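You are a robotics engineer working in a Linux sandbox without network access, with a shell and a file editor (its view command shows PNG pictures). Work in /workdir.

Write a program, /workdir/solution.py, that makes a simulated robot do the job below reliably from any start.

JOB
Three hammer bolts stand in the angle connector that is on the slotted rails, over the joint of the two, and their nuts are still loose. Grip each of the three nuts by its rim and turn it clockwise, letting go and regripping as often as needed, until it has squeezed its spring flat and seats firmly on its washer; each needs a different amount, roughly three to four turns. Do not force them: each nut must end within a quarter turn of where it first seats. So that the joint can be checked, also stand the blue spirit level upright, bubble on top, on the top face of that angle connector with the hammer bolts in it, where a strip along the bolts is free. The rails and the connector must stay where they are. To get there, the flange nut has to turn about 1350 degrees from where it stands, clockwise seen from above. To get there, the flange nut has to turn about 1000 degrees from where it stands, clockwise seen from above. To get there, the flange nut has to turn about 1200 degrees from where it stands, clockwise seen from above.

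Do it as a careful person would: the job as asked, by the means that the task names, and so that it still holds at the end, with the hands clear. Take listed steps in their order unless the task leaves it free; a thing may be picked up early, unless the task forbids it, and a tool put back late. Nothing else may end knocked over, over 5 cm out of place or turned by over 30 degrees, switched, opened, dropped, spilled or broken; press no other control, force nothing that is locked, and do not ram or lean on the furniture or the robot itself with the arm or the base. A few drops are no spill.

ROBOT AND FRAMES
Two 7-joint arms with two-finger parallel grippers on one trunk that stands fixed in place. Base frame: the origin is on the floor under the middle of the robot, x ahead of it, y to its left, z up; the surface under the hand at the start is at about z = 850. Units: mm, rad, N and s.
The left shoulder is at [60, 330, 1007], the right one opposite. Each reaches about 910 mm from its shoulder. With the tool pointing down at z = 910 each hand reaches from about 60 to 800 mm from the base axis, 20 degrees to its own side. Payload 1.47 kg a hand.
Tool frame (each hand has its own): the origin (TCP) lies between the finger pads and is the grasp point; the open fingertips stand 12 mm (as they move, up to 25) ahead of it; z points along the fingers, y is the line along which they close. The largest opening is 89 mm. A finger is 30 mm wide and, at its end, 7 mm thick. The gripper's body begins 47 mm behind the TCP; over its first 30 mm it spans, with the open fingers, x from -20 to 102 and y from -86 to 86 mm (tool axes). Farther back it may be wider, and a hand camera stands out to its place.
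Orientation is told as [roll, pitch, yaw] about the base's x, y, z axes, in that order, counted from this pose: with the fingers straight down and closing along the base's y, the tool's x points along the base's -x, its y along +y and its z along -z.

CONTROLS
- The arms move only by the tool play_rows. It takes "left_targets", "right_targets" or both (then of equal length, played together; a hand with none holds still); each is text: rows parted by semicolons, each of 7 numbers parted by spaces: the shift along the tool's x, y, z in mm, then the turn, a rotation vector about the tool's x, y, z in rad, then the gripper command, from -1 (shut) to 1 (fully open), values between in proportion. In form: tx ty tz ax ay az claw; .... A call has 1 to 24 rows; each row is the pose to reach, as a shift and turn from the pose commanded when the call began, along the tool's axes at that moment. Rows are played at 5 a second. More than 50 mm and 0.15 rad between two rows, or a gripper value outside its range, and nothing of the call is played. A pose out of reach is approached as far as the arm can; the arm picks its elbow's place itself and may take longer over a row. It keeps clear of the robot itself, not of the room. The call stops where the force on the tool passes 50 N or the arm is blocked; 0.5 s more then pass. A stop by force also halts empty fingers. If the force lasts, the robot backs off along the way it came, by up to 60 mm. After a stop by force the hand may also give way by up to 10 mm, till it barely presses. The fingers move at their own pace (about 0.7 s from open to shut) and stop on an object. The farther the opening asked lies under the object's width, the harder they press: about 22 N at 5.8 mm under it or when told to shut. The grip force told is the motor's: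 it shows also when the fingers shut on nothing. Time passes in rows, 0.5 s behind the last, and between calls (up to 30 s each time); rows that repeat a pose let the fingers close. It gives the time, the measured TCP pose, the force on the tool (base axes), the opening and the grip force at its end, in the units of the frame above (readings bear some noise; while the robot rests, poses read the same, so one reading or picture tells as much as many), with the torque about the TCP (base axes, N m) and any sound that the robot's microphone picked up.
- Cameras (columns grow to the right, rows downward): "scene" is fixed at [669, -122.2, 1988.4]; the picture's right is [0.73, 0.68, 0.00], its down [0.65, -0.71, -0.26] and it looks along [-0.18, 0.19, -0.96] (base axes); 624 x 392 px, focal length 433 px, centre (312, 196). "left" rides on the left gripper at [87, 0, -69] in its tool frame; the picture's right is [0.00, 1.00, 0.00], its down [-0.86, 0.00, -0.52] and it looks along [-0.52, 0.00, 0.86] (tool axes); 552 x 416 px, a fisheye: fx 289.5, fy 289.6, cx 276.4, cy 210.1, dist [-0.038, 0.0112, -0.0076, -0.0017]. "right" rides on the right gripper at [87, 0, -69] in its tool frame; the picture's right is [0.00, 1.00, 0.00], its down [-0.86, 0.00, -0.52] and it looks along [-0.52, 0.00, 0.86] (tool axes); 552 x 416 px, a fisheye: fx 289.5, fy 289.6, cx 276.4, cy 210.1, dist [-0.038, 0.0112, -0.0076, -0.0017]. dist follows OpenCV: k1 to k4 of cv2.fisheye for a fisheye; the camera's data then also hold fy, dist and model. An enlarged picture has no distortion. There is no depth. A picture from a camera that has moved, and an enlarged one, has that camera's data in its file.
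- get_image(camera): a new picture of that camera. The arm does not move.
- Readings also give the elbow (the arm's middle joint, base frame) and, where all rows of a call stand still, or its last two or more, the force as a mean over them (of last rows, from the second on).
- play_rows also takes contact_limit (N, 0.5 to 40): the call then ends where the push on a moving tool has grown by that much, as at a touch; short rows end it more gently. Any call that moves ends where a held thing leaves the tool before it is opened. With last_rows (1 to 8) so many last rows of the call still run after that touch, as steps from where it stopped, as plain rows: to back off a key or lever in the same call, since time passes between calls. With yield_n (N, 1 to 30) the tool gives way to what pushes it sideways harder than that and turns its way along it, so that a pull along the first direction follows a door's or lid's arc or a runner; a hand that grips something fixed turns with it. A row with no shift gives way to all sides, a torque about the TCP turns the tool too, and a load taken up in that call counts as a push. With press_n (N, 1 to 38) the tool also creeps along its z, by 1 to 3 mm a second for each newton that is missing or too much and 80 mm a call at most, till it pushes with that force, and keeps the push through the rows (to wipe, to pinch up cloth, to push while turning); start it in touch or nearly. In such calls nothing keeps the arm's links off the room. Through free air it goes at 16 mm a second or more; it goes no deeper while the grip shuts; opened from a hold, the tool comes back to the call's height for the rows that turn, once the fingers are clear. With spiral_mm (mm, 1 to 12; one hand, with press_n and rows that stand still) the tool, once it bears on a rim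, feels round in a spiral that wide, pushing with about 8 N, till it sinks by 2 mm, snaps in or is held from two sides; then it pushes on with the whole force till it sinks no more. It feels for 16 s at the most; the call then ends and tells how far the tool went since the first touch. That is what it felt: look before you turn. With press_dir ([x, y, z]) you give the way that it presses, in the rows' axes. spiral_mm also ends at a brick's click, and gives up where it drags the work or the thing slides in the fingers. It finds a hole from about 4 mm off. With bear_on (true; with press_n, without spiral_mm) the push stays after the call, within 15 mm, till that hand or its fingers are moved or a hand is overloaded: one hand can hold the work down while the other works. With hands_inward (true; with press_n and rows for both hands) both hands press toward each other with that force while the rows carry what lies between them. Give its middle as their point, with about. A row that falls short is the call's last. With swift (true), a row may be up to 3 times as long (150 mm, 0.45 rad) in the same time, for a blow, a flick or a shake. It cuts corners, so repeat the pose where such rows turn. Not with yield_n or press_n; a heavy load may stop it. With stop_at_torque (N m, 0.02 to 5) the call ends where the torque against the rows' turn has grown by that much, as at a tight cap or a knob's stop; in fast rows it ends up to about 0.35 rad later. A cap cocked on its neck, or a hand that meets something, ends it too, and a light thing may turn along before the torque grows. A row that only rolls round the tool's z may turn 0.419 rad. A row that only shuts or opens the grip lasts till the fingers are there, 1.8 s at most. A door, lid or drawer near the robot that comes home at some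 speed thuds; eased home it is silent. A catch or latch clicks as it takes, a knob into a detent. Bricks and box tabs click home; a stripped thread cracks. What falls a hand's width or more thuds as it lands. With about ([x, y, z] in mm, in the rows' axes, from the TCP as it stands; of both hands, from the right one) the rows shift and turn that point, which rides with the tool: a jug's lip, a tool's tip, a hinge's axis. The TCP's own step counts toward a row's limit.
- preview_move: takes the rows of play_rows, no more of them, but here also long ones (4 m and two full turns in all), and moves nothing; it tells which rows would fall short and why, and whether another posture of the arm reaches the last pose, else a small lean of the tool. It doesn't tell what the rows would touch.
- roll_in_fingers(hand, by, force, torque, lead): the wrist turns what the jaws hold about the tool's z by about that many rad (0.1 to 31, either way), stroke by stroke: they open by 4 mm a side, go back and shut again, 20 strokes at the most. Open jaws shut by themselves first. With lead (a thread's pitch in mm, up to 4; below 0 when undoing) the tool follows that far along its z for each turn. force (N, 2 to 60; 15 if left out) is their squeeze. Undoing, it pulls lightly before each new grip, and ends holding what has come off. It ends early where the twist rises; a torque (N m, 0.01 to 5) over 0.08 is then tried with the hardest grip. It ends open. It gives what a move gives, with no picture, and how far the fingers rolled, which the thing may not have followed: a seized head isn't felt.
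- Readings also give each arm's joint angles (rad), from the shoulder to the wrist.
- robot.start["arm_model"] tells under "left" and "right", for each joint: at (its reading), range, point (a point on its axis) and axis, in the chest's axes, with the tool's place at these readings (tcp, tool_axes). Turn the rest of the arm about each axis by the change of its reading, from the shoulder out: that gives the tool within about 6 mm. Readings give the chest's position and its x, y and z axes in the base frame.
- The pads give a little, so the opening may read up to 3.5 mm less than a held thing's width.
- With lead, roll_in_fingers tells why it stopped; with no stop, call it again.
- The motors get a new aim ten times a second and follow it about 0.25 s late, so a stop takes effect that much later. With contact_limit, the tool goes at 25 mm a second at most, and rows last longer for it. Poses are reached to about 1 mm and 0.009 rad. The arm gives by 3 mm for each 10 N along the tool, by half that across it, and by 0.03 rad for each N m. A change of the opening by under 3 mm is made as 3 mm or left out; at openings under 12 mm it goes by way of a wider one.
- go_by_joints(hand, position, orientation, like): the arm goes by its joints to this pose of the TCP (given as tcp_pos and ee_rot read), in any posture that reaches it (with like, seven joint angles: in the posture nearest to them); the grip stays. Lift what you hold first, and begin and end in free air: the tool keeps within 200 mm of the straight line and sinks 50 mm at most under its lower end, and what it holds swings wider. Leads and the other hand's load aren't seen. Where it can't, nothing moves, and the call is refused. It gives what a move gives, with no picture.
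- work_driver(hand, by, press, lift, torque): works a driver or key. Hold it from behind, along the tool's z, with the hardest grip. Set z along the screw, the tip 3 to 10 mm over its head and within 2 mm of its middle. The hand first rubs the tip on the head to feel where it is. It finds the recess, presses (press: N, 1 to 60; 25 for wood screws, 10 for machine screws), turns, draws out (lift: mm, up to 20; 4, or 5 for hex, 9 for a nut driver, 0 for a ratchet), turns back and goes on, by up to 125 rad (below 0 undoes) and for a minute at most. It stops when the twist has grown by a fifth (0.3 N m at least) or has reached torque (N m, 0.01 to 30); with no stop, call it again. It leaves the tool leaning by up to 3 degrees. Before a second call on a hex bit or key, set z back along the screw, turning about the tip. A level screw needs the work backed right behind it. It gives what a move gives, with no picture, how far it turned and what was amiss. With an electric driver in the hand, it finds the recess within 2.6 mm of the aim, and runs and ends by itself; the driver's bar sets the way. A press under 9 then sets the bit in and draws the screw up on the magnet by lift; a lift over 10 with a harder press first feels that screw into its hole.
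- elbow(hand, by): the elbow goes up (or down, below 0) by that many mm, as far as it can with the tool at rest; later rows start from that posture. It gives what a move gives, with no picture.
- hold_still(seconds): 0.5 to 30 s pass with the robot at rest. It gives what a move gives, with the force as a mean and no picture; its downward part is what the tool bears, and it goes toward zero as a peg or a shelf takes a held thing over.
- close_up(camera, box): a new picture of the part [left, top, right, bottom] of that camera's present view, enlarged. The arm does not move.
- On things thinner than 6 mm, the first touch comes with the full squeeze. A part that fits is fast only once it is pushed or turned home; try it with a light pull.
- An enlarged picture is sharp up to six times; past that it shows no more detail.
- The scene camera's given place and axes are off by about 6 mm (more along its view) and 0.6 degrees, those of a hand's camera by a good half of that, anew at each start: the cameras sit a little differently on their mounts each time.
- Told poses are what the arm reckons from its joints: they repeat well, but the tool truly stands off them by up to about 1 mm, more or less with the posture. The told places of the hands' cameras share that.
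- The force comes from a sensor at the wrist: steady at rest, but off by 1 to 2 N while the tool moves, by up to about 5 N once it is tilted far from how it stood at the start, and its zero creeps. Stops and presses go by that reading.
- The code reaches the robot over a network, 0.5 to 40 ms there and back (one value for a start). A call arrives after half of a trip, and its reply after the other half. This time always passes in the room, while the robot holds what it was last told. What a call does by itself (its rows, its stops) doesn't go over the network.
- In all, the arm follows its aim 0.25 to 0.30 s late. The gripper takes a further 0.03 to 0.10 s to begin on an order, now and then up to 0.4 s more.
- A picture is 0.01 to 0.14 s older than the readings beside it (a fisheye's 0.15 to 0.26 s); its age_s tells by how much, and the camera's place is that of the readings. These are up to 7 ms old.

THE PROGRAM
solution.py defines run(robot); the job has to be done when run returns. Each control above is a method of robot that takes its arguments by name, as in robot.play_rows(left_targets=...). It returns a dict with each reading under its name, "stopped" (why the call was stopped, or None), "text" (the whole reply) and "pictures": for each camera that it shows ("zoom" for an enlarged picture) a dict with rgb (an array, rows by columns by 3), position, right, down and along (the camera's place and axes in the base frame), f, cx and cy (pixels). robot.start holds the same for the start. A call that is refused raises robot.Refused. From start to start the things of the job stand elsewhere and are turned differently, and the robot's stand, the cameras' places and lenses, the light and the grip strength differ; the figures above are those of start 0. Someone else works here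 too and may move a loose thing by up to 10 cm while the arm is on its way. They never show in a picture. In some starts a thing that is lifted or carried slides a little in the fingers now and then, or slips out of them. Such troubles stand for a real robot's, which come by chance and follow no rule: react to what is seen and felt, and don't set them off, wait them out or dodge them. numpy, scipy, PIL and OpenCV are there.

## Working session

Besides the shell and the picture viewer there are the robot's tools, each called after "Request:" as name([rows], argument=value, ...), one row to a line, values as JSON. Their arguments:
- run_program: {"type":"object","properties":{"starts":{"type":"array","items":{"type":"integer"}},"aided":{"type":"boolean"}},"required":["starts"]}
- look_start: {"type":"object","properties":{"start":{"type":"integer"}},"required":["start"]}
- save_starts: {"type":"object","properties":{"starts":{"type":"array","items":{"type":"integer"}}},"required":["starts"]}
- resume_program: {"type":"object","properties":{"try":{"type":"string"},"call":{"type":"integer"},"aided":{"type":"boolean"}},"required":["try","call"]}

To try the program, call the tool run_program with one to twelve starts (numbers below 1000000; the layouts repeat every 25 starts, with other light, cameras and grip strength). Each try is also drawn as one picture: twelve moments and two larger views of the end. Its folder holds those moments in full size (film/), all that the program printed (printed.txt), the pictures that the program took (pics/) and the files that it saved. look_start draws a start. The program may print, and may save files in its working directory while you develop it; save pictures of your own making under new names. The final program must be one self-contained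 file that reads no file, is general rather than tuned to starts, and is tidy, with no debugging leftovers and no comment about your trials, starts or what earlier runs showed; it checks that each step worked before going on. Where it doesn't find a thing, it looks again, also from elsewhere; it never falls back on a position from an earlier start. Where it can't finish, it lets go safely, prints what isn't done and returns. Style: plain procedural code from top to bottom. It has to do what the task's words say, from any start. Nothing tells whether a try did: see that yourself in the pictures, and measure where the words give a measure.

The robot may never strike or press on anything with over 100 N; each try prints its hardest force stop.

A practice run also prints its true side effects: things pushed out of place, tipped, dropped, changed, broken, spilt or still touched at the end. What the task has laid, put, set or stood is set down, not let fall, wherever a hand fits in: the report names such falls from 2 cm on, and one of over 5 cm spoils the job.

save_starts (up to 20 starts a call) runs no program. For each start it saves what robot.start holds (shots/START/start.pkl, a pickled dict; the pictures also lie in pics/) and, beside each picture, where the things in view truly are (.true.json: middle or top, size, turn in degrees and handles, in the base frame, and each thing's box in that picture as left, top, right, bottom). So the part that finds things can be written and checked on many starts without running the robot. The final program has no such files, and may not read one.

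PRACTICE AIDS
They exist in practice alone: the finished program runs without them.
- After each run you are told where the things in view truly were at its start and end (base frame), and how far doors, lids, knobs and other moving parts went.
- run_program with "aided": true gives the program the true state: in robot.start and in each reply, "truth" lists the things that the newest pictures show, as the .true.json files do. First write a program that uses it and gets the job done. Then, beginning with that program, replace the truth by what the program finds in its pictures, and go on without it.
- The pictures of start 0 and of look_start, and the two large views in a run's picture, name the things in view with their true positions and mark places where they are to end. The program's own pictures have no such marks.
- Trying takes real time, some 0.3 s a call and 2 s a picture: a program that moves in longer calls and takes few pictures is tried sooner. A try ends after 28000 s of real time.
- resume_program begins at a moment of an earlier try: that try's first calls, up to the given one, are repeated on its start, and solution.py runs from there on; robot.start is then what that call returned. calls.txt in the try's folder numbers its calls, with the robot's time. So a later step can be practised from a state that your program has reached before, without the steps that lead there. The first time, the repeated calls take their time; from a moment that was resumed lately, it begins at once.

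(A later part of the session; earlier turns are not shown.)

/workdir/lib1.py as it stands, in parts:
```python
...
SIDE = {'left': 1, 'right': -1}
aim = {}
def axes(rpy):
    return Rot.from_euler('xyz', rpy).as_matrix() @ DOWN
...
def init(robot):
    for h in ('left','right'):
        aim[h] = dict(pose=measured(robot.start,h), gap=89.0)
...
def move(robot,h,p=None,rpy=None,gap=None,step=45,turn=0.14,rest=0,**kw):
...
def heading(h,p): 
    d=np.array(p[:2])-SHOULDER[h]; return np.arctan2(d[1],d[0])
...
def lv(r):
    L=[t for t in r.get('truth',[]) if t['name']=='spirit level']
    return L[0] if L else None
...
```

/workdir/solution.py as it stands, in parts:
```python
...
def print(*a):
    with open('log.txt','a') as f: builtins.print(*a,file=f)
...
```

```bash
cd /workdir && ls -la && cat lib1.py && cat solution.py && cat logs.sh && cat reach.py && cat mont.py
```

```text
total 56
drwxr-xr-x  7 agent agent 4096 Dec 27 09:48 .
drwxr-xr-x 22 root  root  4096 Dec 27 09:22 ..
-rw-r--r--  1 agent agent 1498 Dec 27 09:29 lib0.py
-rw-r--r--  1 agent agent 2733 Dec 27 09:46 lib1.py
-rwxr-xr-x  1 agent agent  224 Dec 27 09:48 logs.sh
-rw-r--r--  1 agent agent  403 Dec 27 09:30 mont.py
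drwxr-xr-x  2 agent agent 4096 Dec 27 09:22 pics
-rw-r--r--  1 agent agent 1099 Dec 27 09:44 reach.py
drwxr-xr-x 34 agent agent 4096 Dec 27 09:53 runs
drwxr-xr-x 27 agent agent 4096 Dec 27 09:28 shots
-rw-r--r--  1 agent agent 6069 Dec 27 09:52 solution.py
drwxr-xr-x  3 agent agent 4096 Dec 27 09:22 start0
drwxr-xr-x  2 agent agent 4096 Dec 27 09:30 view
import numpy as np, cv2
from scipy.spatial.transform import Rotation as Rot

DOWN = np.diag([-1.0, 1.0, -1.0])
SHOULDER = {'left': np.array([60.0, 330.0]), 'right': np.array([60.0, -330.0])}
SIDE = {'left': 1, 'right': -1}
aim = {}
def axes(rpy):
    return Rot.from_euler('xyz', rpy).as_matrix() @ DOWN
def wrap(a): return (a + np.pi) % (2*np.pi) - np.pi
def measured(r, h):
    pose = np.array([*r[h+'_tcp_pos'], *r[h+'_ee_rot']], float)
    if h in aim: pose[3:] = aim[h]['pose'][3:] + wrap(pose[3:] - aim[h]['pose'][3:])
    return pose
def init(robot):
    for h in ('left','right'):
        aim[h] = dict(pose=measured(robot.start,h), gap=89.0)
def show(r,h,tag=''):
    print(tag, 't',r['time_s'], r[h+'_tcp_pos'], r[h+'_ee_rot'], 'F',r[h+'_contact_force'],'T',r[h+'_ft_torque'],'o',r[h+'_opening'],r[h+'_gripper_force'],'j',r[h+'_joint angles'],r['stopped'])
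def move(robot,h,p=None,rpy=None,gap=None,step=45,turn=0.14,rest=0,**kw):
    a=aim[h]; start=a['pose'].copy(); goal=start.copy()
    if p is not None: goal[:3]=p
    if rpy is not None: goal[3:]=rpy
    if gap is not None: a['gap']=gap
    d=goal-start
    n=max(1,int(np.ceil(max(np.linalg.norm(d[:3])/step,np.linalg.norm(d[3:])/turn))))
    path=[start+d*i/n for i in range(1,n+1)]+[goal]*rest
    while path:
        part,path=path[:24],path[24:]
        R=axes(a['pose'][3:]); rows=[]; last=np.zeros(3)
        for q in part:
            v=Rot.from_matrix(R.T@axes(q[3:])).as_rotvec()
            if np.linalg.norm(v-last)>3: v=v*(1-2*np.pi/np.linalg.norm(v))
            last=v
            rows.append(' '.join('%.4f'%x for x in [*(R.T@(q[:3]-a['pose'][:3])),*v,a['gap']/44.5-1]))
        r=robot.play_rows(**{h+'_targets':';'.join(rows)},**kw)
        a['pose']=part[-1].copy()
        got=measured(r,h); off=got-a['pose']
        if r['stopped'] or np.linalg.norm(off[:3])>4 or np.linalg.norm(off[3:])>0.04:
            a['pose']=got; r['stopped']=r['stopped'] or 'fell short'; return r
        if np.linalg.norm(r[h+'_contact_force'])<1.5: a['pose']+=0.3*off
    return r
def heading(h,p): 
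    d=np.array(p[:2])-SHOULDER[h]; return np.arctan2(d[1],d[0])
def nutstate(r):
    return [(t['centre'],t.get('now',t.get('yaw'))) for t in r.get('truth',[]) if t['name'] in ('flange nut','hammer bolt')]
def extra(r): return [l for l in r['text'].split('\n') if not l.startswith(('left_','right_','chest','time'))]

def stretch(h,p,z=np.array([0,0,-1.])):
    v=np.array(p)-247*np.array(z)-np.array([*SHOULDER[h],1007])
    a=v@z; return np.hypot(a,np.linalg.norm(v-a*z)-76)
def lv(r):
    L=[t for t in r.get('truth',[]) if t['name']=='spirit level']
    return L[0] if L else None
def lvs(r):
    L=lv(r); return L and (L['centre'],L['yaw'],L['tilt'],L['size'])
import numpy as np, cv2
from scipy.spatial.transform import Rotation as Rot

DOWN = np.diag([-1.0, 1.0, -1.0])
SHOULDER = {'left': np.array([60.0, 330.0]), 'right': np.array([60.0, -330.0])}
SIDE = {'left': 1, 'right': -1}
aim = {}
def axes(rpy):
    return Rot.from_euler('xyz', rpy).as_matrix() @ DOWN
def wrap(a): return (a + np.pi) % (2*np.pi) - np.pi
def measured(r, h):
    pose = np.array([*r[h+'_tcp_pos'], *r[h+'_ee_rot']], float)
    if h in aim: pose[3:] = aim[h]['pose'][3:] + wrap(pose[3:] - aim[h]['pose'][3:])
    return pose
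def init(robot):
    for h in ('left','right'):
        aim[h] = dict(pose=measured(robot.start,h), gap=89.0)
def show(r,h,tag=''):
    print(tag, 't',r['time_s'], r[h+'_tcp_pos'], r[h+'_ee_rot'], 'F',r[h+'_contact_force'],'T',r[h+'_ft_torque'],'o',r[h+'_opening'],r[h+'_gripper_force'],'j',r[h+'_joint angles'],r['stopped'])
def move(robot,h,p=None,rpy=None,gap=None,step=45,turn=0.14,rest=0,**kw):
    a=aim[h]; start=a['pose'].copy(); goal=start.copy()
    if p is not None: goal[:3]=p
    if rpy is not None: goal[3:]=rpy
    if gap is not None: a['gap']=gap
    d=goal-start
    n=max(1,int(np.ceil(max(np.linalg.norm(d[:3])/step,np.linalg.norm(d[3:])/turn))))
    path=[start+d*i/n for i in range(1,n+1)]+[goal]*rest
    while path:
        part,path=path[:24],path[24:]
        R=axes(a['pose'][3:]); rows=[]; last=np.zeros(3)
        for q in part:
            v=Rot.from_matrix(R.T@axes(q[3:])).as_rotvec()
            if np.linalg.norm(v-last)>3: v=v*(1-2*np.pi/np.linalg.norm(v))
            last=v
            rows.append(' '.join('%.4f'%x for x in [*(R.T@(q[:3]-a['pose'][:3])),*v,a['gap']/44.5-1]))
        r=robot.play_rows(**{h+'_targets':';'.join(rows)},**kw)
        a['pose']=part[-1].copy()
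        got=measured(r,h); off=got-a['pose']
        if r['stopped'] or np.linalg.norm(off[:3])>4 or np.linalg.norm(off[3:])>0.04:
            a['pose']=got; r['stopped']=r['stopped'] or 'fell short'; return r
        if np.linalg.norm(r[h+'_contact_force'])<1.5: a['pose']+=0.3*off
    return r
def heading(h,p): 
    d=np.array(p[:2])-SHOULDER[h]; return np.arctan2(d[1],d[0])
def nutstate(r):
    return [(t['centre'],t.get('now',t.get('yaw'))) for t in r.get('truth',[]) if t['name'] in ('flange nut','hammer bolt')]
def extra(r): return [l for l in r['text'].split('\n') if not l.startswith(('left_','right_','chest','time'))]

def stretch(h,p,z=np.array([0,0,-1.])):
    v=np.array(p)-247*np.array(z)-np.array([*SHOULDER[h],1007])
    a=v@z; return np.hypot(a,np.linalg.norm(v-a*z)-76)
def lv(r):
    L=[t for t in r.get('truth',[]) if t['name']=='spirit level']
    return L[0] if L else None
def lvs(r):
    L=lv(r); return L and (L['centre'],L['yaw'],L['tilt'],L['size'])
import builtins
def print(*a):
    with open('log.txt','a') as f: builtins.print(*a,file=f)
def near_yaw(h,p,a):
    mid=heading(h,p)+SIDE[h]*np.pi
    return mid+(a-mid+np.pi/2)%np.pi-np.pi/2
def say(r,h,tag):
    L=lv(r); rel=''
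    if L:
        R=axes(r[h+'_ee_rot']); rel=np.round(R.T@(np.array(L['centre'])-r[h+'_tcp_pos'])).astype(int).tolist()
    print(tag,'t',r['time_s'],np.round(r[h+'_tcp_pos']).astype(int).tolist(),'Fz',r[h+'_contact_force'][2],'o',r[h+'_opening'],'|',L and (L['centre'],L['yaw'],L['tilt'],L['foot_top_z']),rel,(r['stopped'] or '')[:70],[e[:60] for e in extra(r) if 'joints allow' not in e and 'stopped' not in e] or '')
def run(robot):
    init(robot)
    T=robot.start['truth']
    C=np.array([t for t in T if t['name']=='angle connector'][0]['centre'])
    L=lv(robot.start); print(lvs(robot.start))
    for h in SHOULDER: r=move(robot,h,[250,SIDE[h]*400,1200])
    last=None
    for attempt in range(4):
        r=robot.get_image(camera='scene')
        if lv(r) and lv(r)['centre']!=L['centre'] and attempt==0: print('MOVED EARLY',lvs(r))
        L=lv(r) or L
        if L['tilt']>10: print('TIPPED',L); return
        c=np.array(L['centre'],float); c[2]=888; a=np.radians(L['yaw']); u=np.array([np.cos(a),np.sin(a),0]); u*=np.sign(u[0])
        opts=sorted([(abs(d),stretch(h,c-d*u),h,d) for h in SHOULDER for d in [0,*range(-205,-29,5),*range(30,206,5)] if stretch(h,c-d*u+[0,0,35 if d else 170])<638])
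        if not opts: print('OUT of reach'); return
        _,_,h,d=opts[0]; print(h,d)
        if last and last!=h: move(robot,last,[250,SIDE[last]*400,1200])
        last=h
        g=c-d*u; yaw=near_yaw(h,g,a)
        inw=np.array([*(SHOULDER[h]-g[:2]),0]); inw/=np.linalg.norm(inw)
        r=move(robot,h,g+60*inw+[0,0,160],[0,0,yaw],gap=70,turn=0.14); r1=r
        r=move(robot,h,g+[0,0,45]); r2=r
        r=robot.get_image(camera=h); L2=lv(r)
        if L2 and np.linalg.norm(np.array(L2['centre'])-L['centre'])>4:
            say(r1,h,'MOVED over'); say(r2,h,'MOVED above'); move(robot,h,g+60*inw+[0,0,160]); L=L2; continue
        r=move(robot,h,g,contact_limit=6)
        r=move(robot,h,gap=0); say(r,h,'shut')
        if d:
            turn=(np.pi/2 if u[1]>0 else -np.pi/2)-np.arctan2(u[1],u[0])
            r=move(robot,h,g+[0,0,1],[0,0,yaw+turn],turn=0.08)
            if r['stopped']: say(r,h,'STOP swung')
            s=np.sign(u[1]); goal=np.array([C[0]+68+95,SIDE[h]*max(130,SIDE[h]*(g[1]+s*d))-s*d,889])
            r=move(robot,h,goal,step=25); say(r,h,'pulled')
            r=move(robot,h,gap=50)
            r=move(robot,h,goal+[0,0,150])
            continue
        goal=np.array([C[0]-20,C[1],996]); y2=near_yaw(h,goal,np.pi/2)
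        lost=False
        for tag,p,y in [('lift',g+[0,0,170],yaw),('carried',goal+[0,0,62],y2),('low',goal+[0,0,25],y2),('rise',goal+[0,0,62],y2),('back',g+[0,0,170],yaw),('lower',g+[0,0,25],yaw)]:
            r=move(robot,h,p,[0,0,y],step=15,turn=0.08); say(r,h,tag)
            if r['stopped'] or r[h+'_opening']<10: lost=True; break
        if lost:
            say(r,h,'LOST %d %s'%(attempt,tag)); move(robot,h,gap=50); move(robot,h,[*aim[h]['pose'][:2],1060]); robot.get_image(camera=h); continue
        r=move(robot,h,g-[0,0,15],contact_limit=6,step=2); say(r,h,'set')
        r=move(robot,h,gap=40)
        r=move(robot,h,g+[0,0,120])
#!/bin/bash
n=$(ls -d runs/* | tail -1 | sed 's/_start.*//'); [ -n "$2" ] && n=runs/$2
for d in $(ls -d ${n}_* | sort -t t -k3 -n); do echo "== $d"; cat $(find $d -name log.txt) | grep -E "${1:-.}" | cut -c1-${W:-200}; done
import json,numpy as np
from lib1 import *
def truth(s):
    seen={}
    for c in ['scene','left','right']:
        for th in json.load(open(f'shots/{s}/pics/000_{c}.true.json'))['things']: seen[(th['name'],tuple(th['centre']))]=th
    return list(seen.values())
def stretch(h,p,z):
    v=np.array(p)-247*np.array(z)-np.array([*SHOULDER[h],1007])
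    a=v@z; return np.hypot(a,np.linalg.norm(v-a*z)-76)
if __name__=='__main__':
  for s in range(25):
    T=truth(s); L=[t for t in T if t['name']=='spirit level'][0]; C=[t for t in T if t['name']=='angle connector'][0]
    c=np.array(L['centre'],float); c[2]=888; a=np.radians(L['yaw']); u=np.array([np.cos(a),np.sin(a),0]); u*=np.sign(u[0])
    out=[]
    for h in SHOULDER:
        t=[t for t in sorted(range(-70,71),key=abs) if stretch(h,c,np.sin(np.radians(t))*u+np.cos(np.radians(t))*np.array([0,0,-1]))<632]
        d=[d for d in sorted(range(-215,216,5),key=abs) if stretch(h,c-d*u,np.array([0,0,-1.]))<632]
        out.append((h,t[:1],d[:1]))
    print(s,L['centre'],L['yaw'],'railfar',C['centre'][0]+68,'near end x %.0f'%(c[0]-225*u[0]),out)
import sys
from PIL import Image, ImageDraw
out=sys.argv[1]; cols=int(sys.argv[2]); fs=sys.argv[3:]
ims=[Image.open(f).convert('RGB') for f in fs]
w=max(i.width for i in ims); h=max(i.height for i in ims)
W=Image.new('RGB',(w*cols,h*((len(ims)+cols-1)//cols)))
for k,i in enumerate(ims):
    ImageDraw.Draw(i).text((3,3),fs[k][-34:],fill=(255,0,255))
    W.paste(i,(w*(k%cols),h*(k//cols)))
W.save(out)
```

View /workdir/start0/pics/000_scene.png

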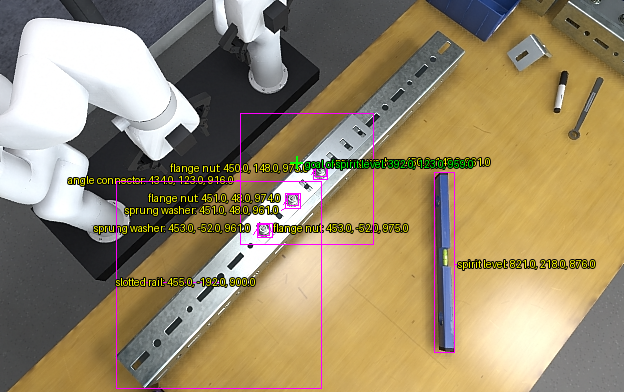

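```bash
cd /workdir && ls shots/0 shots/0/pics && python3 mont.py view/m.png 3 shots/0/pics/000_left.png shots/0/pics/000_right.png shots/4/pics/000_right.png shots/7/pics/000_left.png shots/7/pics/000_right.png shots/20/pics/000_right.png && python3 -c "
import pickle
for s in range(25):
    d=pickle.load(open(f'shots/{s}/start.pkl','rb')); print(s,d['left_tcp_pos'],d['left_ee_rot'],d['right_tcp_pos'],d['right_ee_rot'],d['pictures']['left']['f'],d['pictures']['right']['f'])
"; ls runs | tail -5; nproc; free -g
```

```text
shots/0:
pics
start.pkl

shots/0/pics:
000_left.json
000_left.png
000_left.true.json
000_right.json
000_right.png
000_right.true.json
000_scene.json
000_scene.png
000_scene.true.json
0 [270.8, 171.3, 1300.6] [0.0, 0.0, 0.0] [312.2, -71.6, 1287.0] [0.0, 0.0, 0.0] 289.5 289.5
1 [310.2, 80.4, 1262.3] [0.0, 0.002, 0.0] [268.8, -173.3, 1326.7] [0.0, 0.0, 0.002] 289.5 289.5
2 [354.0, 168.4, 1211.0] [-0.002, -0.002, 0.002] [298.7, -116.4, 1301.7] [0.002, -0.001, -0.002] 289.5 289.5
3 [317.1, 229.5, 1239.1] [0.0, 0.0, 0.0] [386.2, -63.6, 1210.5] [-0.002, 0.0, 0.002] 289.5 289.5
4 [313.7, 65.5, 1284.8] [0.0, 0.0, 0.0] [266.4, -177.4, 1302.2] [0.0, 0.0, 0.0] 289.5 289.5
5 [344.3, 186.4, 1254.2] [-0.001, 0.002, -0.002] [356.9, -160.6, 1261.9] [0.0, 0.0, 0.0] 289.5 289.5
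6 [362.4, 146.2, 1211.1] [0.0, 0.0, -0.002] [287.6, -140.7, 1313.8] [0.0, 0.0, 0.0] 289.5 289.5
7 [294.8, 125.4, 1306.6] [0.0, 0.002, 0.002] [373.0, -116.1, 1210.8] [0.0, 0.0, 0.004] 289.5 289.5
8 [337.0, 199.5, 1260.8] [0.0, 0.0, 0.001] [319.4, -27.1, 1251.9] [0.0, 0.0, 0.0] 289.5 289.5
9 [283.3, 149.3, 1279.7] [0.003, 0.002, -0.003] [298.8, -115.4, 1270.4] [0.0, 0.0, 0.002] 289.5 289.5
10 [334.7, 202.6, 1243.3] [0.0, 0.0, 0.002] [354.9, -165.3, 1211.0] [0.0, -0.002, 0.0] 289.5 289.5
11 [383.6, 79.0, 1211.0] [0.0, 0.0, 0.0] [332.1, -207.6, 1265.5] [0.0, 0.0, 0.0] 289.5 289.5
12 [350.7, 174.9, 1211.5] [-0.002, -0.002, 0.002] [315.8, -54.3, 1244.1] [0.0, 0.0, 0.0] 289.5 289.5
13 [302.3, 248.0, 1243.9] [0.002, 0.001, -0.001] [382.6, -81.9, 1211.0] [0.0, 0.0, 0.002] 289.5 289.5
14 [233.8, 218.1, 1308.2] [0.0, 0.0, 0.0] [311.6, -74.6, 1271.4] [-0.002, 0.002, 0.0] 289.5 289.5
15 [344.7, 185.9, 1252.6] [0.0, 0.0, -0.001] [367.2, -136.5, 1210.5] [0.0, 0.0, 0.0] 289.5 289.5
16 [273.6, 166.4, 1321.0] [0.0, 0.0, 0.0] [387.1, -57.7, 1211.0] [0.0, 0.0, 0.002] 289.5 289.5
17 [293.8, 259.0, 1252.1] [0.0, 0.0, 0.0] [318.2, -32.6, 1270.3] [0.0, -0.002, 0.002] 289.5 289.5
18 [349.6, 175.4, 1251.5] [0.0, 0.002, -0.003] [305.5, -96.0, 1267.4] [0.002, 0.0, 0.0] 289.5 289.5
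19 [352.6, 170.2, 1210.6] [0.0, 0.0, 0.0] [360.5, -152.0, 1253.0] [0.0, 0.0, 0.0] 289.5 289.5
20 [329.7, 210.7, 1211.3] [-0.003, 0.0, 0.0] [373.6, -117.2, 1233.4] [0.0, 0.0, 0.0] 289.5 289.5
21 [250.6, 199.9, 1337.8] [0.0, 0.0, 0.0] [458.5, -64.1, 1210.9] [0.0, 0.0, 0.0] 289.5 289.5
22 [329.8, 210.5, 1251.8] [0.002, 0.0, -0.002] [361.6, -150.5, 1211.2] [0.0, 0.0, 0.0] 289.5 289.5
23 [350.7, 175.5, 1247.3] [-0.002, -0.002, 0.002] [353.5, -168.1, 1247.1] [0.0, -0.001, 0.0] 289.5 289.5
24 [278.7, 158.6, 1289.1] [0.0, 0.0, 0.0] [312.4, -70.2, 1257.6] [0.0, 0.0, 0.0] 289.5 289.5
010_start21
010_start22
010_start23
010_start24
010_start30
2
               total        used        free      shared  buff/cache   available
Mem:               3           0           3           0           0           3
Swap:              0           0           0
```

View /workdir/view/m.png

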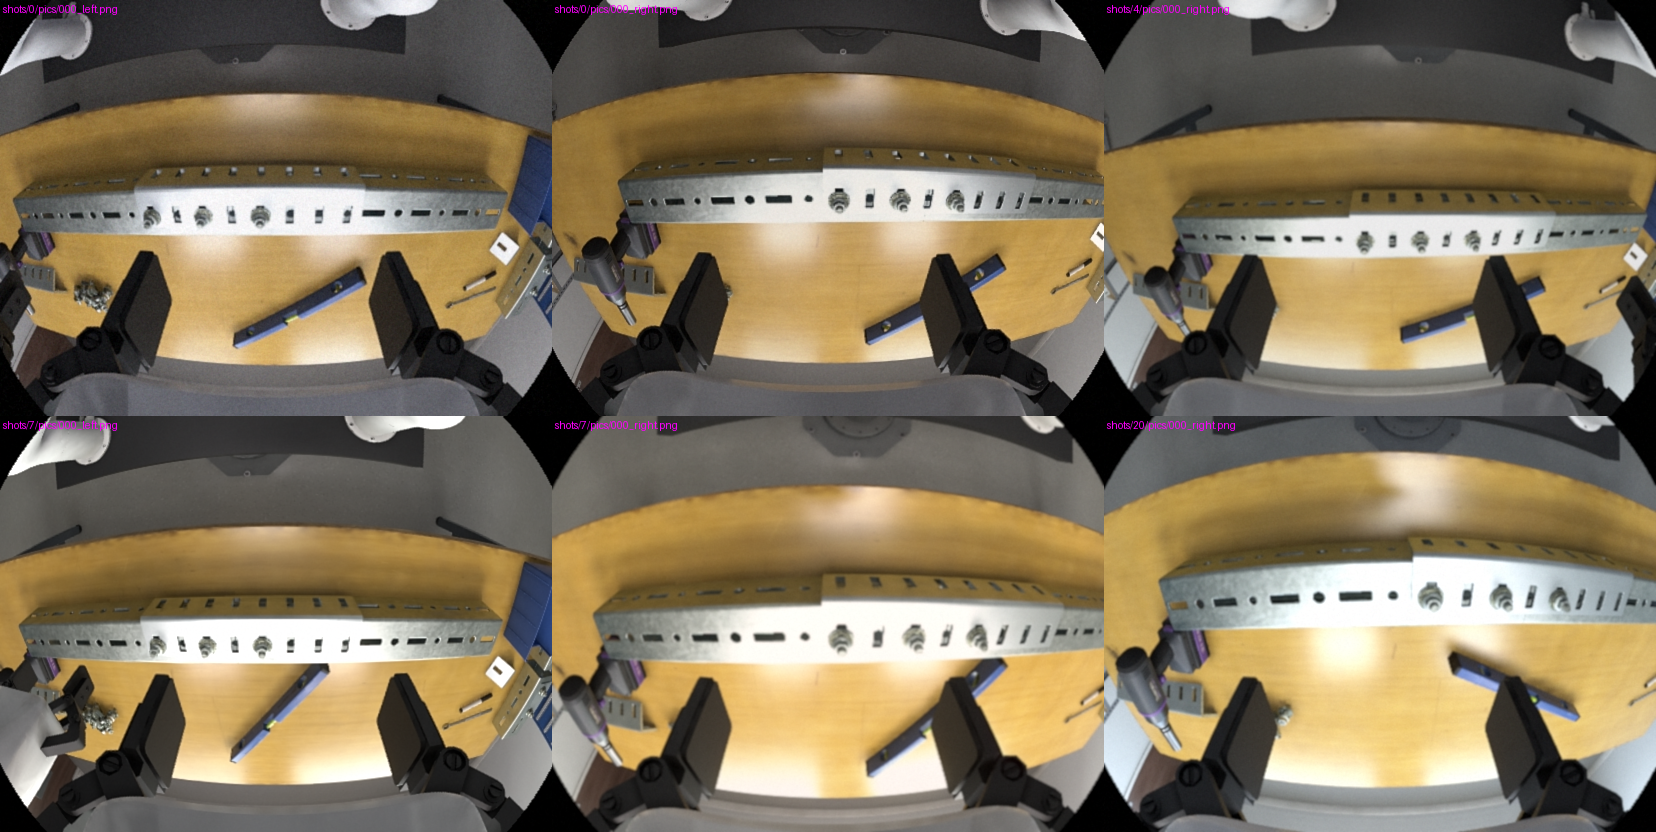

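```bash
cd /workdir && ls runs/010_start30 runs/010_start30/pics | head -50; cat runs/010_start30/pics/*scene.json | head -c 900; echo; python3 -c "
import json
d=json.load(open('shots/0/pics/000_scene.true.json'))
for t in d['things']: print(t)
" | cut -c1-420; du -sh runs; df -h . | tail -1
```

```text
runs/010_start30:
calls.txt
film
film.png
log.txt
pics
printed.txt
solution.py

runs/010_start30/pics:
000_left.json
000_left.png
000_right.json
000_right.png
000_scene.json
000_scene.png
003_scene.json
003_scene.png
006_left.json
006_left.png
023_scene.json
023_scene.png
026_left.json
026_left.png
042_scene.json
042_scene.png
045_left.json
045_left.png
053_scene.json
053_scene.png
056_left.json
056_left.png
{"position": [421.3, 152.1, 1966.8], "right": [-0.9036, 0.4284, 0.0], "down": [0.423, 0.8921, -0.1587], "along": [-0.068, -0.1434, -0.9873], "f": 464.6, "cx": 312.0, "cy": 196.0, "age_s": 0.021}{"position": [421.3, 152.1, 1966.8], "right": [-0.9036, 0.4284, 0.0], "down": [0.423, 0.8921, -0.1587], "along": [-0.068, -0.1434, -0.9873], "f": 464.6, "cx": 312.0, "cy": 196.0, "age_s": 0.022}{"position": [421.3, 152.1, 1966.8], "right": [-0.9036, 0.4284, 0.0], "down": [0.423, 0.8921, -0.1587], "along": [-0.068, -0.1434, -0.9873], "f": 464.6, "cx": 312.0, "cy": 196.0, "age_s": 0.032}{"position": [421.3, 152.1, 1966.8], "right": [-0.9036, 0.4284, 0.0], "down": [0.423, 0.8921, -0.1587], "along": [-0.068, -0.1434, -0.9873], "f": 464.6, "cx": 312.0, "cy": 196.0, "age_s": 0.02}{"position": [421.3, 152.1, 1966.8], "right": [-0.9036, 0.4284, 0.0], "down": [0.423, 0.8921, -0.1587], "along": [-0.068, -0.
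{'name': 'flange nut', 'centre': [453.0, -52.0, 975.0], 'handles': [[453.0, -52.0, 978.0]], 'moves': 'turns', 'axis': [0.0, 0.0, -1.0], 'pivot': [453.0, -52.0, 970.0], 'now': 700.0, 'shut_open': [0.0, 2051.0], 'box': [258, 224, 269, 235]}
{'name': 'flange nut', 'centre': [451.0, 48.0, 974.0], 'handles': [[451.0, 48.0, 976.0]], 'moves': 'turns', 'axis': [0.0, 0.0, -1.0], 'pivot': [451.0, 48.0, 968.0], 'now': 1050.0, 'shut_open': [0.0, 2051.0], 'box': [287, 194, 298, 205]}
{'name': 'flange nut', 'centre': [450.0, 148.0, 975.0], 'handles': [[450.0, 148.0, 977.0]], 'moves': 'turns', 'axis': [0.0, 0.0, -1.0], 'pivot': [450.0, 148.0, 969.0], 'now': 850.0, 'shut_open': [0.0, 2051.0], 'box': [315, 166, 326, 176]}
{'name': 'spirit level', 'centre': [821.0, 218.0, 876.0], 'size': [450.0, 22.0, 52.0], 'yaw': 130.0, 'tilt': 0, 'foot_top_z': [850.0, 902.0], 'box': [434, 172, 454, 352]}
{'name': 'angle connector', 'centre': [434.0, 123.0, 916.0], 'size': [400.0, 84.0, 84.0], 'yaw': 90.0, 'tilt': 0, 'foot_top_z': [874.0, 958.0], 'box': [240, 113, 373, 244]}
{'name': 'sprung washer', 'centre': [453.0, -52.0, 961.0], 'moves': 'slides', 'axis': [0.0, 0.0, 1.0], 'now': 8.0, 'shut_open': [0.0, 18.0], 'box': [257, 223, 272, 237]}
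{'name': 'hammer bolt', 'centre': [453.0, -52.0, 965.0], 'size': [34.0, 12.0, 52.0], 'yaw': 91.0, 'tilt': 0, 'foot_top_z': [939.0, 991.0]}
{'name': 'sprung washer', 'centre': [451.0, 48.0, 961.0], 'moves': 'slides', 'axis': [0.0, 0.0, 1.0], 'now': 8.0, 'shut_open': [0.0, 18.0], 'box': [285, 193, 300, 208]}
{'name': 'hammer bolt', 'centre': [451.0, 48.0, 965.0], 'size': [34.0, 12.0, 52.0], 'yaw': 91.0, 'tilt': 0, 'foot_top_z': [939.0, 991.0]}
{'name': 'sprung washer', 'centre': [450.0, 148.0, 961.0], 'moves': 'slides', 'axis': [0.0, 0.0, 1.0], 'now': 8.0, 'shut_open': [0.0, 18.0], 'box': [313, 165, 327, 179]}
{'name': 'hammer bolt', 'centre': [450.0, 148.0, 965.0], 'size': [34.0, 12.0, 52.0], 'yaw': 90.0, 'tilt': 0, 'foot_top_z': [939.0, 991.0]}
{'name': 'slotted rail', 'centre': [455.0, -192.0, 900.0], 'size': [582.0, 100.0, 100.0], 'yaw': 91.0, 'tilt': 0, 'foot_top_z': [850.0, 950.0], 'box': [116, 181, 321, 388]}
259M	runs
/dev/vda        252G  1.7G   80G   3% /
```

```bash
cd /workdir && cat > lib2.py <<'EOF'
import builtins, pickle
def print(*a):
    with open('log.txt','a') as f: builtins.print(*a,file=f)
def project(pic, pts):
    d = np.asarray(pts, float) - pic['position']
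    x, y, z = d @ pic['right'], d @ pic['down'], d @ pic['along']
    r = np.maximum(np.hypot(x, y), 1e-9)
    if pic.get('model') == 'fisheye':
        t = np.arctan2(r, z)
        k = t * np.polyval([*pic['dist'][::-1], 1], t * t) / r
    else:
        k = 1 / np.maximum(z, 1e-9)
    return pic['cx'] + pic['f'] * k * x, pic['cy'] + pic.get('fy', pic['f']) * k * y
DATA=[]
def keep(tag, r, cam):
    DATA.append(dict(tag=tag, pic=r['pictures'][cam], truth=r.get('truth'), poses={h:aim[h]['pose'].copy() for h in aim}))
    pickle.dump(DATA, open('data.pkl','wb'))
    return r['pictures'][cam]
EOF
cat > p_collect.py <<'EOF'
def run(robot):
    init(robot)
    T=robot.start['truth']
    nuts=sorted([t['centre'] for t in T if t['name']=='flange nut'],key=lambda c:c[1])
    print({k:v for k,v in robot.start['pictures']['left'].items() if k!='rgb'})
    L=lv(robot.start)
    move(robot,'right',[250,-420,1220])
    move(robot,'left',[400,0,1200],rest=1)
    keep('survey',robot.get_image(camera='left'),'left')
    h='left' if nuts[1][1]>0 else 'right'
    if h=='right':
        move(robot,'left',[250,420,1220])
    rng=np.random.default_rng(int(L['centre'][0]))
    move(robot,h,[nuts[1][0],nuts[1][1],1150])
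    for s in (-1,1):
        for k in ((0,1,2) if s<0 else (2,1,0)):
            n=np.array(nuts[k],float); n[:2]+=rng.normal(0,3,2)
            yaw=heading(h,n)+SIDE[h]*(np.pi+s*np.pi/2)
            R=axes([0,0,yaw]); p=n-87*R[:,0]; p[2]=1045
            r=move(robot,h,p,[0,0,yaw],gap=89,rest=1)
            if r['stopped']: print('stop',r['stopped'])
            pic=keep('over%d'%k,robot.get_image(camera=h),h)
            u,v=project(pic,[*n[:2],964])
            keep('zoom%d'%k,robot.close_up(camera=h,box=[int(u-60),max(0,int(v-60)),int(u+60),int(v+60)]),'zoom')
    move(robot,h,[*aim[h]['pose'][:2],1150])
    move(robot,h,[250,SIDE[h]*420,1220],[0,0,0])
    keep('scene',robot.get_image(camera='scene'),'scene')
EOF
cat lib1.py lib2.py p_collect.py > solution.py
```

```text
(no output)
```

Request:
run_program(starts=[0,1,2,3], aided=true)

```text
start 0: the program ran to its end; ended at 28 s after 26 calls; force stops 0; side effects: none; picture: runs/011_start0/film.png
truly, at the start (base frame, mm): flange nut middle [453.0, -52.0, 975.0], turned to 700.0 degrees (shut 0.0, open 2051.0); flange nut middle [451.0, 48.0, 974.0], turned to 1050.0 degrees (shut 0.0, open 2051.0); flange nut middle [450.0, 148.0, 975.0], turned to 850.0 degrees (shut 0.0, open 2051.0); spirit level middle [821.0, 218.0, 876.0], turned 130.0 degrees; angle connector middle [434.0, 123.0, 916.0], turned 90.0 degrees; sprung washer middle [453.0, -52.0, 961.0], slid to 8.0 (shut 0.0, open 18.0); hammer bolt middle [453.0, -52.0, 965.0], turned 91.0 degrees; sprung washer middle [451.0, 48.0, 961.0], slid to 8.0 (shut 0.0, open 18.0); hammer bolt middle [451.0, 48.0, 965.0], turned 91.0 degrees; sprung washer middle [450.0, 148.0, 961.0], slid to 8.0 (shut 0.0, open 18.0);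 hammer bolt middle [450.0, 148.0, 965.0], turned 90.0 degrees; slotted rail middle [455.0, -192.0, 900.0], turned 91.0 degrees
truly, at the end (base frame, mm): flange nut middle [453.0, -52.0, 975.0], turned to 700.0 degrees (shut 0.0, open 2051.0); flange nut middle [451.0, 48.0, 974.0], turned to 1050.0 degrees (shut 0.0, open 2051.0); flange nut middle [450.0, 148.0, 975.0], turned to 850.0 degrees (shut 0.0, open 2051.0); spirit level middle [821.0, 218.0, 876.0], turned 130.0 degrees; angle connector middle [434.0, 123.0, 916.0], turned 90.0 degrees; slotted rail middle [450.0, 391.0, 900.0], turned 90.0 degrees; direction switch middle [566.0, -523.0, 1013.0], slid to 5.0 (shut -5.0, open 5.0); impact wrench middle [577.0, -529.0, 993.0], turned -95.0 degrees; pack release key middle [522.0, -524.0, 921.0], slid to -0.0 (shut 0.0, open 4.0); wrench trigger middle [588.0, -530.0, 997.0], slid to -0.0 (shut 0.0, open 8.0); sprung washer middle [450.0, 148.0, 961.0], slid to 8.0 (shut 0.0, open 18.0); hammer bolt middle [450.0, 148.0, 965.0], turned 90.0 degrees; slotted rail middle [455.0, -192.0, 900.0], turned 91.0 degrees
truly, parts that move: flange nut turns from 0 (shut) to 2051 (open) degrees: 700 at the start, 700 to 700 on the way, 700 at the end; flange nut turns from 0 (shut) to 2051 (open) degrees: 1050 at the start, 1050 to 1050 on the way, 1050 at the end; flange nut turns from 0 (shut) to 2051 (open) degrees: 850 at the start, 850 to 850 on the way, 850 at the end; sprung washer slides from 0 (shut) to 18 (open) mm: 8 at the start, 8 to 8 on the way, 8 at the end; direction switch slides from -5 (shut) to 5 (open) mm: 5 at the start, 5 to 5 on the way, 5 at the end; pack release key slides from 0 (shut) to 4 (open) mm: -0 at the start, -0 to -0 on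 the way, -0 at the end; wrench trigger slides from 0 (shut) to 8 (open) mm: -0 at the start, -0 to -0 on the way, -0 at the end

start 1: the program ran to its end; ended at 36 s after 27 calls; force stops 0; side effects: none; picture: runs/011_start1/film.png
truly, at the start (base frame, mm): flange nut middle [453.0, -152.0, 975.0], turned to 700.0 degrees (shut 0.0, open 2051.0); flange nut middle [451.0, -52.0, 974.0], turned to 1050.0 degrees (shut 0.0, open 2051.0); flange nut middle [450.0, 48.0, 975.0], turned to 850.0 degrees (shut 0.0, open 2051.0); spirit level middle [714.0, -64.0, 876.0], turned 45.0 degrees; angle connector middle [434.0, 23.0, 916.0], turned 90.0 degrees; sprung washer middle [450.0, 48.0, 961.0], slid to 8.0 (shut 0.0, open 18.0); hammer bolt middle [450.0, 48.0, 965.0], turned 90.0 degrees; sprung washer middle [451.0, -52.0, 961.0], slid to 8.0 (shut 0.0, open 18.0); hammer bolt middle [451.0, -52.0, 965.0], turned 91.0 degrees; sprung washer middle [453.0, -152.0, 961.0], slid to 8.0 (shut 0.0, open 18.0); hammer bolt middle [453.0, -152.0, 965.0], turned 91.0 degrees; slotted rail middle [450.0, 291.0, 900.0], turned 90.0 degrees
truly, at the end (base frame, mm): flange nut middle [453.0, -152.0, 975.0], turned to 700.0 degrees (shut 0.0, open 2051.0); flange nut middle [451.0, -52.0, 974.0], turned to 1050.0 degrees (shut 0.0, open 2051.0); flange nut middle [450.0, 48.0, 975.0], turned to 850.0 degrees (shut 0.0, open 2051.0); spirit level middle [714.0, -64.0, 876.0], turned 45.0 degrees; angle connector middle [434.0, 23.0, 916.0], turned 90.0 degrees; slotted rail middle [450.0, 291.0, 900.0], turned 90.0 degrees; slotted rail middle [455.0, -292.0, 900.0], turned 91.0 degrees; sprung washer middle [453.0, -152.0, 961.0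], slid to 8.0 (shut 0.0, open 18.0); hammer bolt middle [453.0, -152.0, 965.0], turned 91.0 degrees; direction switch middle [567.0, -623.0, 1013.0], slid to 5.0 (shut -5.0, open 5.0); impact wrench middle [577.0, -629.0, 993.0], turned -95.0 degrees
truly, parts that move: flange nut turns from 0 (shut) to 2051 (open) degrees: 700 at the start, 700 to 700 on the way, 700 at the end; flange nut turns from 0 (shut) to 2051 (open) degrees: 1050 at the start, 1050 to 1050 on the way, 1050 at the end; flange nut turns from 0 (shut) to 2051 (open) degrees: 850 at the start, 850 to 850 on the way, 850 at the end; sprung washer slides from 0 (shut) to 18 (open) mm: 8 at the start, 8 to 8 on the way, 8 at the end; direction switch slides from -5 (shut) to 5 (open) mm: 5 at the start, 5 to 5 on the way, 5 at the end; flange nut turns from 0 (shut) to 3703 (open) degrees: -0 at the start, -0 to -0 on the way, -0 at the end

start 2: the program ran to its end; ended at 35 s after 27 calls; force stops 0; side effects: none; picture: runs/011_start2/film.png
truly, at the start (base frame, mm): flange nut middle [403.0, -102.0, 975.0], turned to 700.0 degrees (shut 0.0, open 2051.0); flange nut middle [401.0, -2.0, 974.0], turned to 1050.0 degrees (shut 0.0, open 2051.0); flange nut middle [400.0, 98.0, 975.0], turned to 850.0 degrees (shut 0.0, open 2051.0); spirit level middle [810.0, 142.0, 876.0], turned -13.0 degrees; angle connector middle [384.0, 73.0, 916.0], turned 90.0 degrees; sprung washer middle [400.0, 98.0, 961.0], slid to 8.0 (shut 0.0, open 18.0); hammer bolt middle [400.0, 98.0, 965.0], turned 90.0 degrees; sprung washer middle [401.0, -2.0, 961.0], slid to 8.0 (shut 0.0, open 18.0); hammer bolt middle [401.0, -2.0, 965.0], turned 91.0 degrees; sprung washer middle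 [403.0, -102.0, 961.0], slid to 8.0 (shut 0.0, open 18.0); slotted rail middle [400.0, 341.0, 900.0], turned 90.0 degrees; hammer bolt middle [403.0, -102.0, 965.0], turned 91.0 degrees; slotted rail middle [405.0, -242.0, 900.0], turned 91.0 degrees
truly, at the end (base frame, mm): flange nut middle [403.0, -102.0, 975.0], turned to 700.0 degrees (shut 0.0, open 2051.0); flange nut middle [401.0, -2.0, 974.0], turned to 1050.0 degrees (shut 0.0, open 2051.0); flange nut middle [400.0, 98.0, 975.0], turned to 850.0 degrees (shut 0.0, open 2051.0); spirit level middle [810.0, 142.0, 876.0], turned -13.0 degrees; angle connector middle [384.0, 73.0, 916.0], turned 90.0 degrees; slotted rail middle [400.0, 341.0, 900.0], turned 90.0 degrees; direction switch middle [516.0, -573.0, 1013.0], slid to 5.0 (shut -5.0, open 5.0); impact wrench middle [527.0, -579.0, 993.0], turned -95.0 degrees; slotted rail middle [405.0, -242.0, 900.0], turned 91.0 degrees; wrench trigger middle [538.0, -580.0, 997.0], slid to -0.0 (shut 0.0, open 8.0); pack release key middle [472.0, -574.0, 921.0], slid to -0.0 (shut 0.0, open 4.0); sprung washer middle [403.0, -102.0, 961.0], slid to 8.0 (shut 0.0, open 18.0); sprung washer middle [400.0, 98.0, 961.0], slid to 8.0 (shut 0.0, open 18.0); hammer bolt middle [403.0, -102.0, 965.0], turned 91.0 degrees; hammer bolt middle [400.0, 98.0, 965.0], turned 90.0 degrees
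truly, parts that move: flange nut turns from 0 (shut) to 2051 (open) degrees: 700 at the start, 700 to 700 on the way, 700 at the end; flange nut turns from 0 (shut) to 2051 (open) degrees: 1050 at the start, 1050 to 1050 on the way, 1050 at the end; flange nut turns from 0 (shut) to 2051 (open) degrees: 850 at the start, 850 to 850 on the way, 850 at the end; sprung washer slides from 0 (shut) to 18 (open) mm: 8 at the start, -0 to 8 on the way, 8 at the end; direction switch slides from -5 (shut) to 5 (open) mm: 5 at the start, 5 to 5 on the way, 5 at the end; wrench trigger slides from 0 (shut) to 8 (open) mm: -0 at the start, -0 to -0 on the way, -0 at the end; pack release key slides from 0 (shut) to 4 (open) mm: -0 at the start, -0 to -0 on the way, -0 at the end; flange nut turns from 0 (shut) to 3703 (open) degrees: -0 at the start, -0 to -0 on the way, -0 at the end

start 3: the program ran to its end; ended at 29 s after 26 calls; force stops 0; side effects: none; picture: runs/011_start3/film.png
truly, at the start (base frame, mm): flange nut middle [453.0, -2.0, 975.0], turned to 700.0 degrees (shut 0.0, open 2051.0); flange nut middle [451.0, 98.0, 974.0], turned to 1050.0 degrees (shut 0.0, open 2051.0); flange nut middle [450.0, 198.0, 975.0], turned to 850.0 degrees (shut 0.0, open 2051.0); spirit level middle [809.0, 230.0, 876.0], turned -65.0 degrees; angle connector middle [434.0, 173.0, 916.0], turned 90.0 degrees; sprung washer middle [453.0, -2.0, 961.0], slid to 8.0 (shut 0.0, open 18.0); hammer bolt middle [453.0, -2.0, 965.0], turned 91.0 degrees; sprung washer middle [451.0, 98.0, 961.0], slid to 8.0 (shut 0.0, open 18.0); hammer bolt middle [451.0, 98.0, 965.0], turned 91.0 degrees; sprung washer middle [450.0, 198.0, 961.0], slid to 8.0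 (shut 0.0, open 18.0); hammer bolt middle [450.0, 198.0, 965.0], turned 90.0 degrees; slotted rail middle [455.0, -142.0, 900.0], turned 91.0 degrees; slotted rail middle [450.0, 441.0, 900.0], turned 90.0 degrees
truly, at the end (base frame, mm): flange nut middle [453.0, -2.0, 975.0], turned to 700.0 degrees (shut 0.0, open 2051.0); flange nut middle [451.0, 98.0, 974.0], turned to 1050.0 degrees (shut 0.0, open 2051.0); flange nut middle [450.0, 198.0, 975.0], turned to 850.0 degrees (shut 0.0, open 2051.0); spirit level middle [809.0, 230.0, 876.0], turned -65.0 degrees; angle connector middle [434.0, 173.0, 916.0], turned 90.0 degrees; slotted rail middle [450.0, 441.0, 900.0], turned 90.0 degrees; direction switch middle [567.0, -473.0, 1013.0], slid to 5.0 (shut -5.0, open 5.0); impact wrench middle [577.0, -479.0, 993.0], turned -95.0 degrees; sprung washer middle [450.0, 198.0, 961.0], slid to 8.0 (shut 0.0, open 18.0); hammer bolt middle [450.0, 198.0, 965.0], turned 90.0 degrees; pack release key middle [522.0, -474.0, 921.0], slid to -0.0 (shut 0.0, open 4.0); wrench trigger middle [589.0, -480.0, 997.0], slid to -0.0 (shut 0.0, open 8.0)
truly, parts that move: flange nut turns from 0 (shut) to 2051 (open) degrees: 700 at the start, 700 to 700 on the way, 700 at the end; flange nut turns from 0 (shut) to 2051 (open) degrees: 1050 at the start, 1050 to 1050 on the way, 1050 at the end; flange nut turns from 0 (shut) to 2051 (open) degrees: 850 at the start, 850 to 850 on the way, 850 at the end; sprung washer slides from 0 (shut) to 18 (open) mm: 8 at the start, 8 to 8 on the way, 8 at the end; direction switch slides from -5 (shut) to 5 (open) mm: 5 at the start, 5 to 5 on the way, 5 at the end; pack release key slides from 0 (shut) to 4 (open) mm: -0 at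 the start, -0 to -0 on the way, -0 at the end; wrench trigger slides from 0 (shut) to 8 (open) mm: -0 at the start, -0 to -0 on the way, -0 at the end
```

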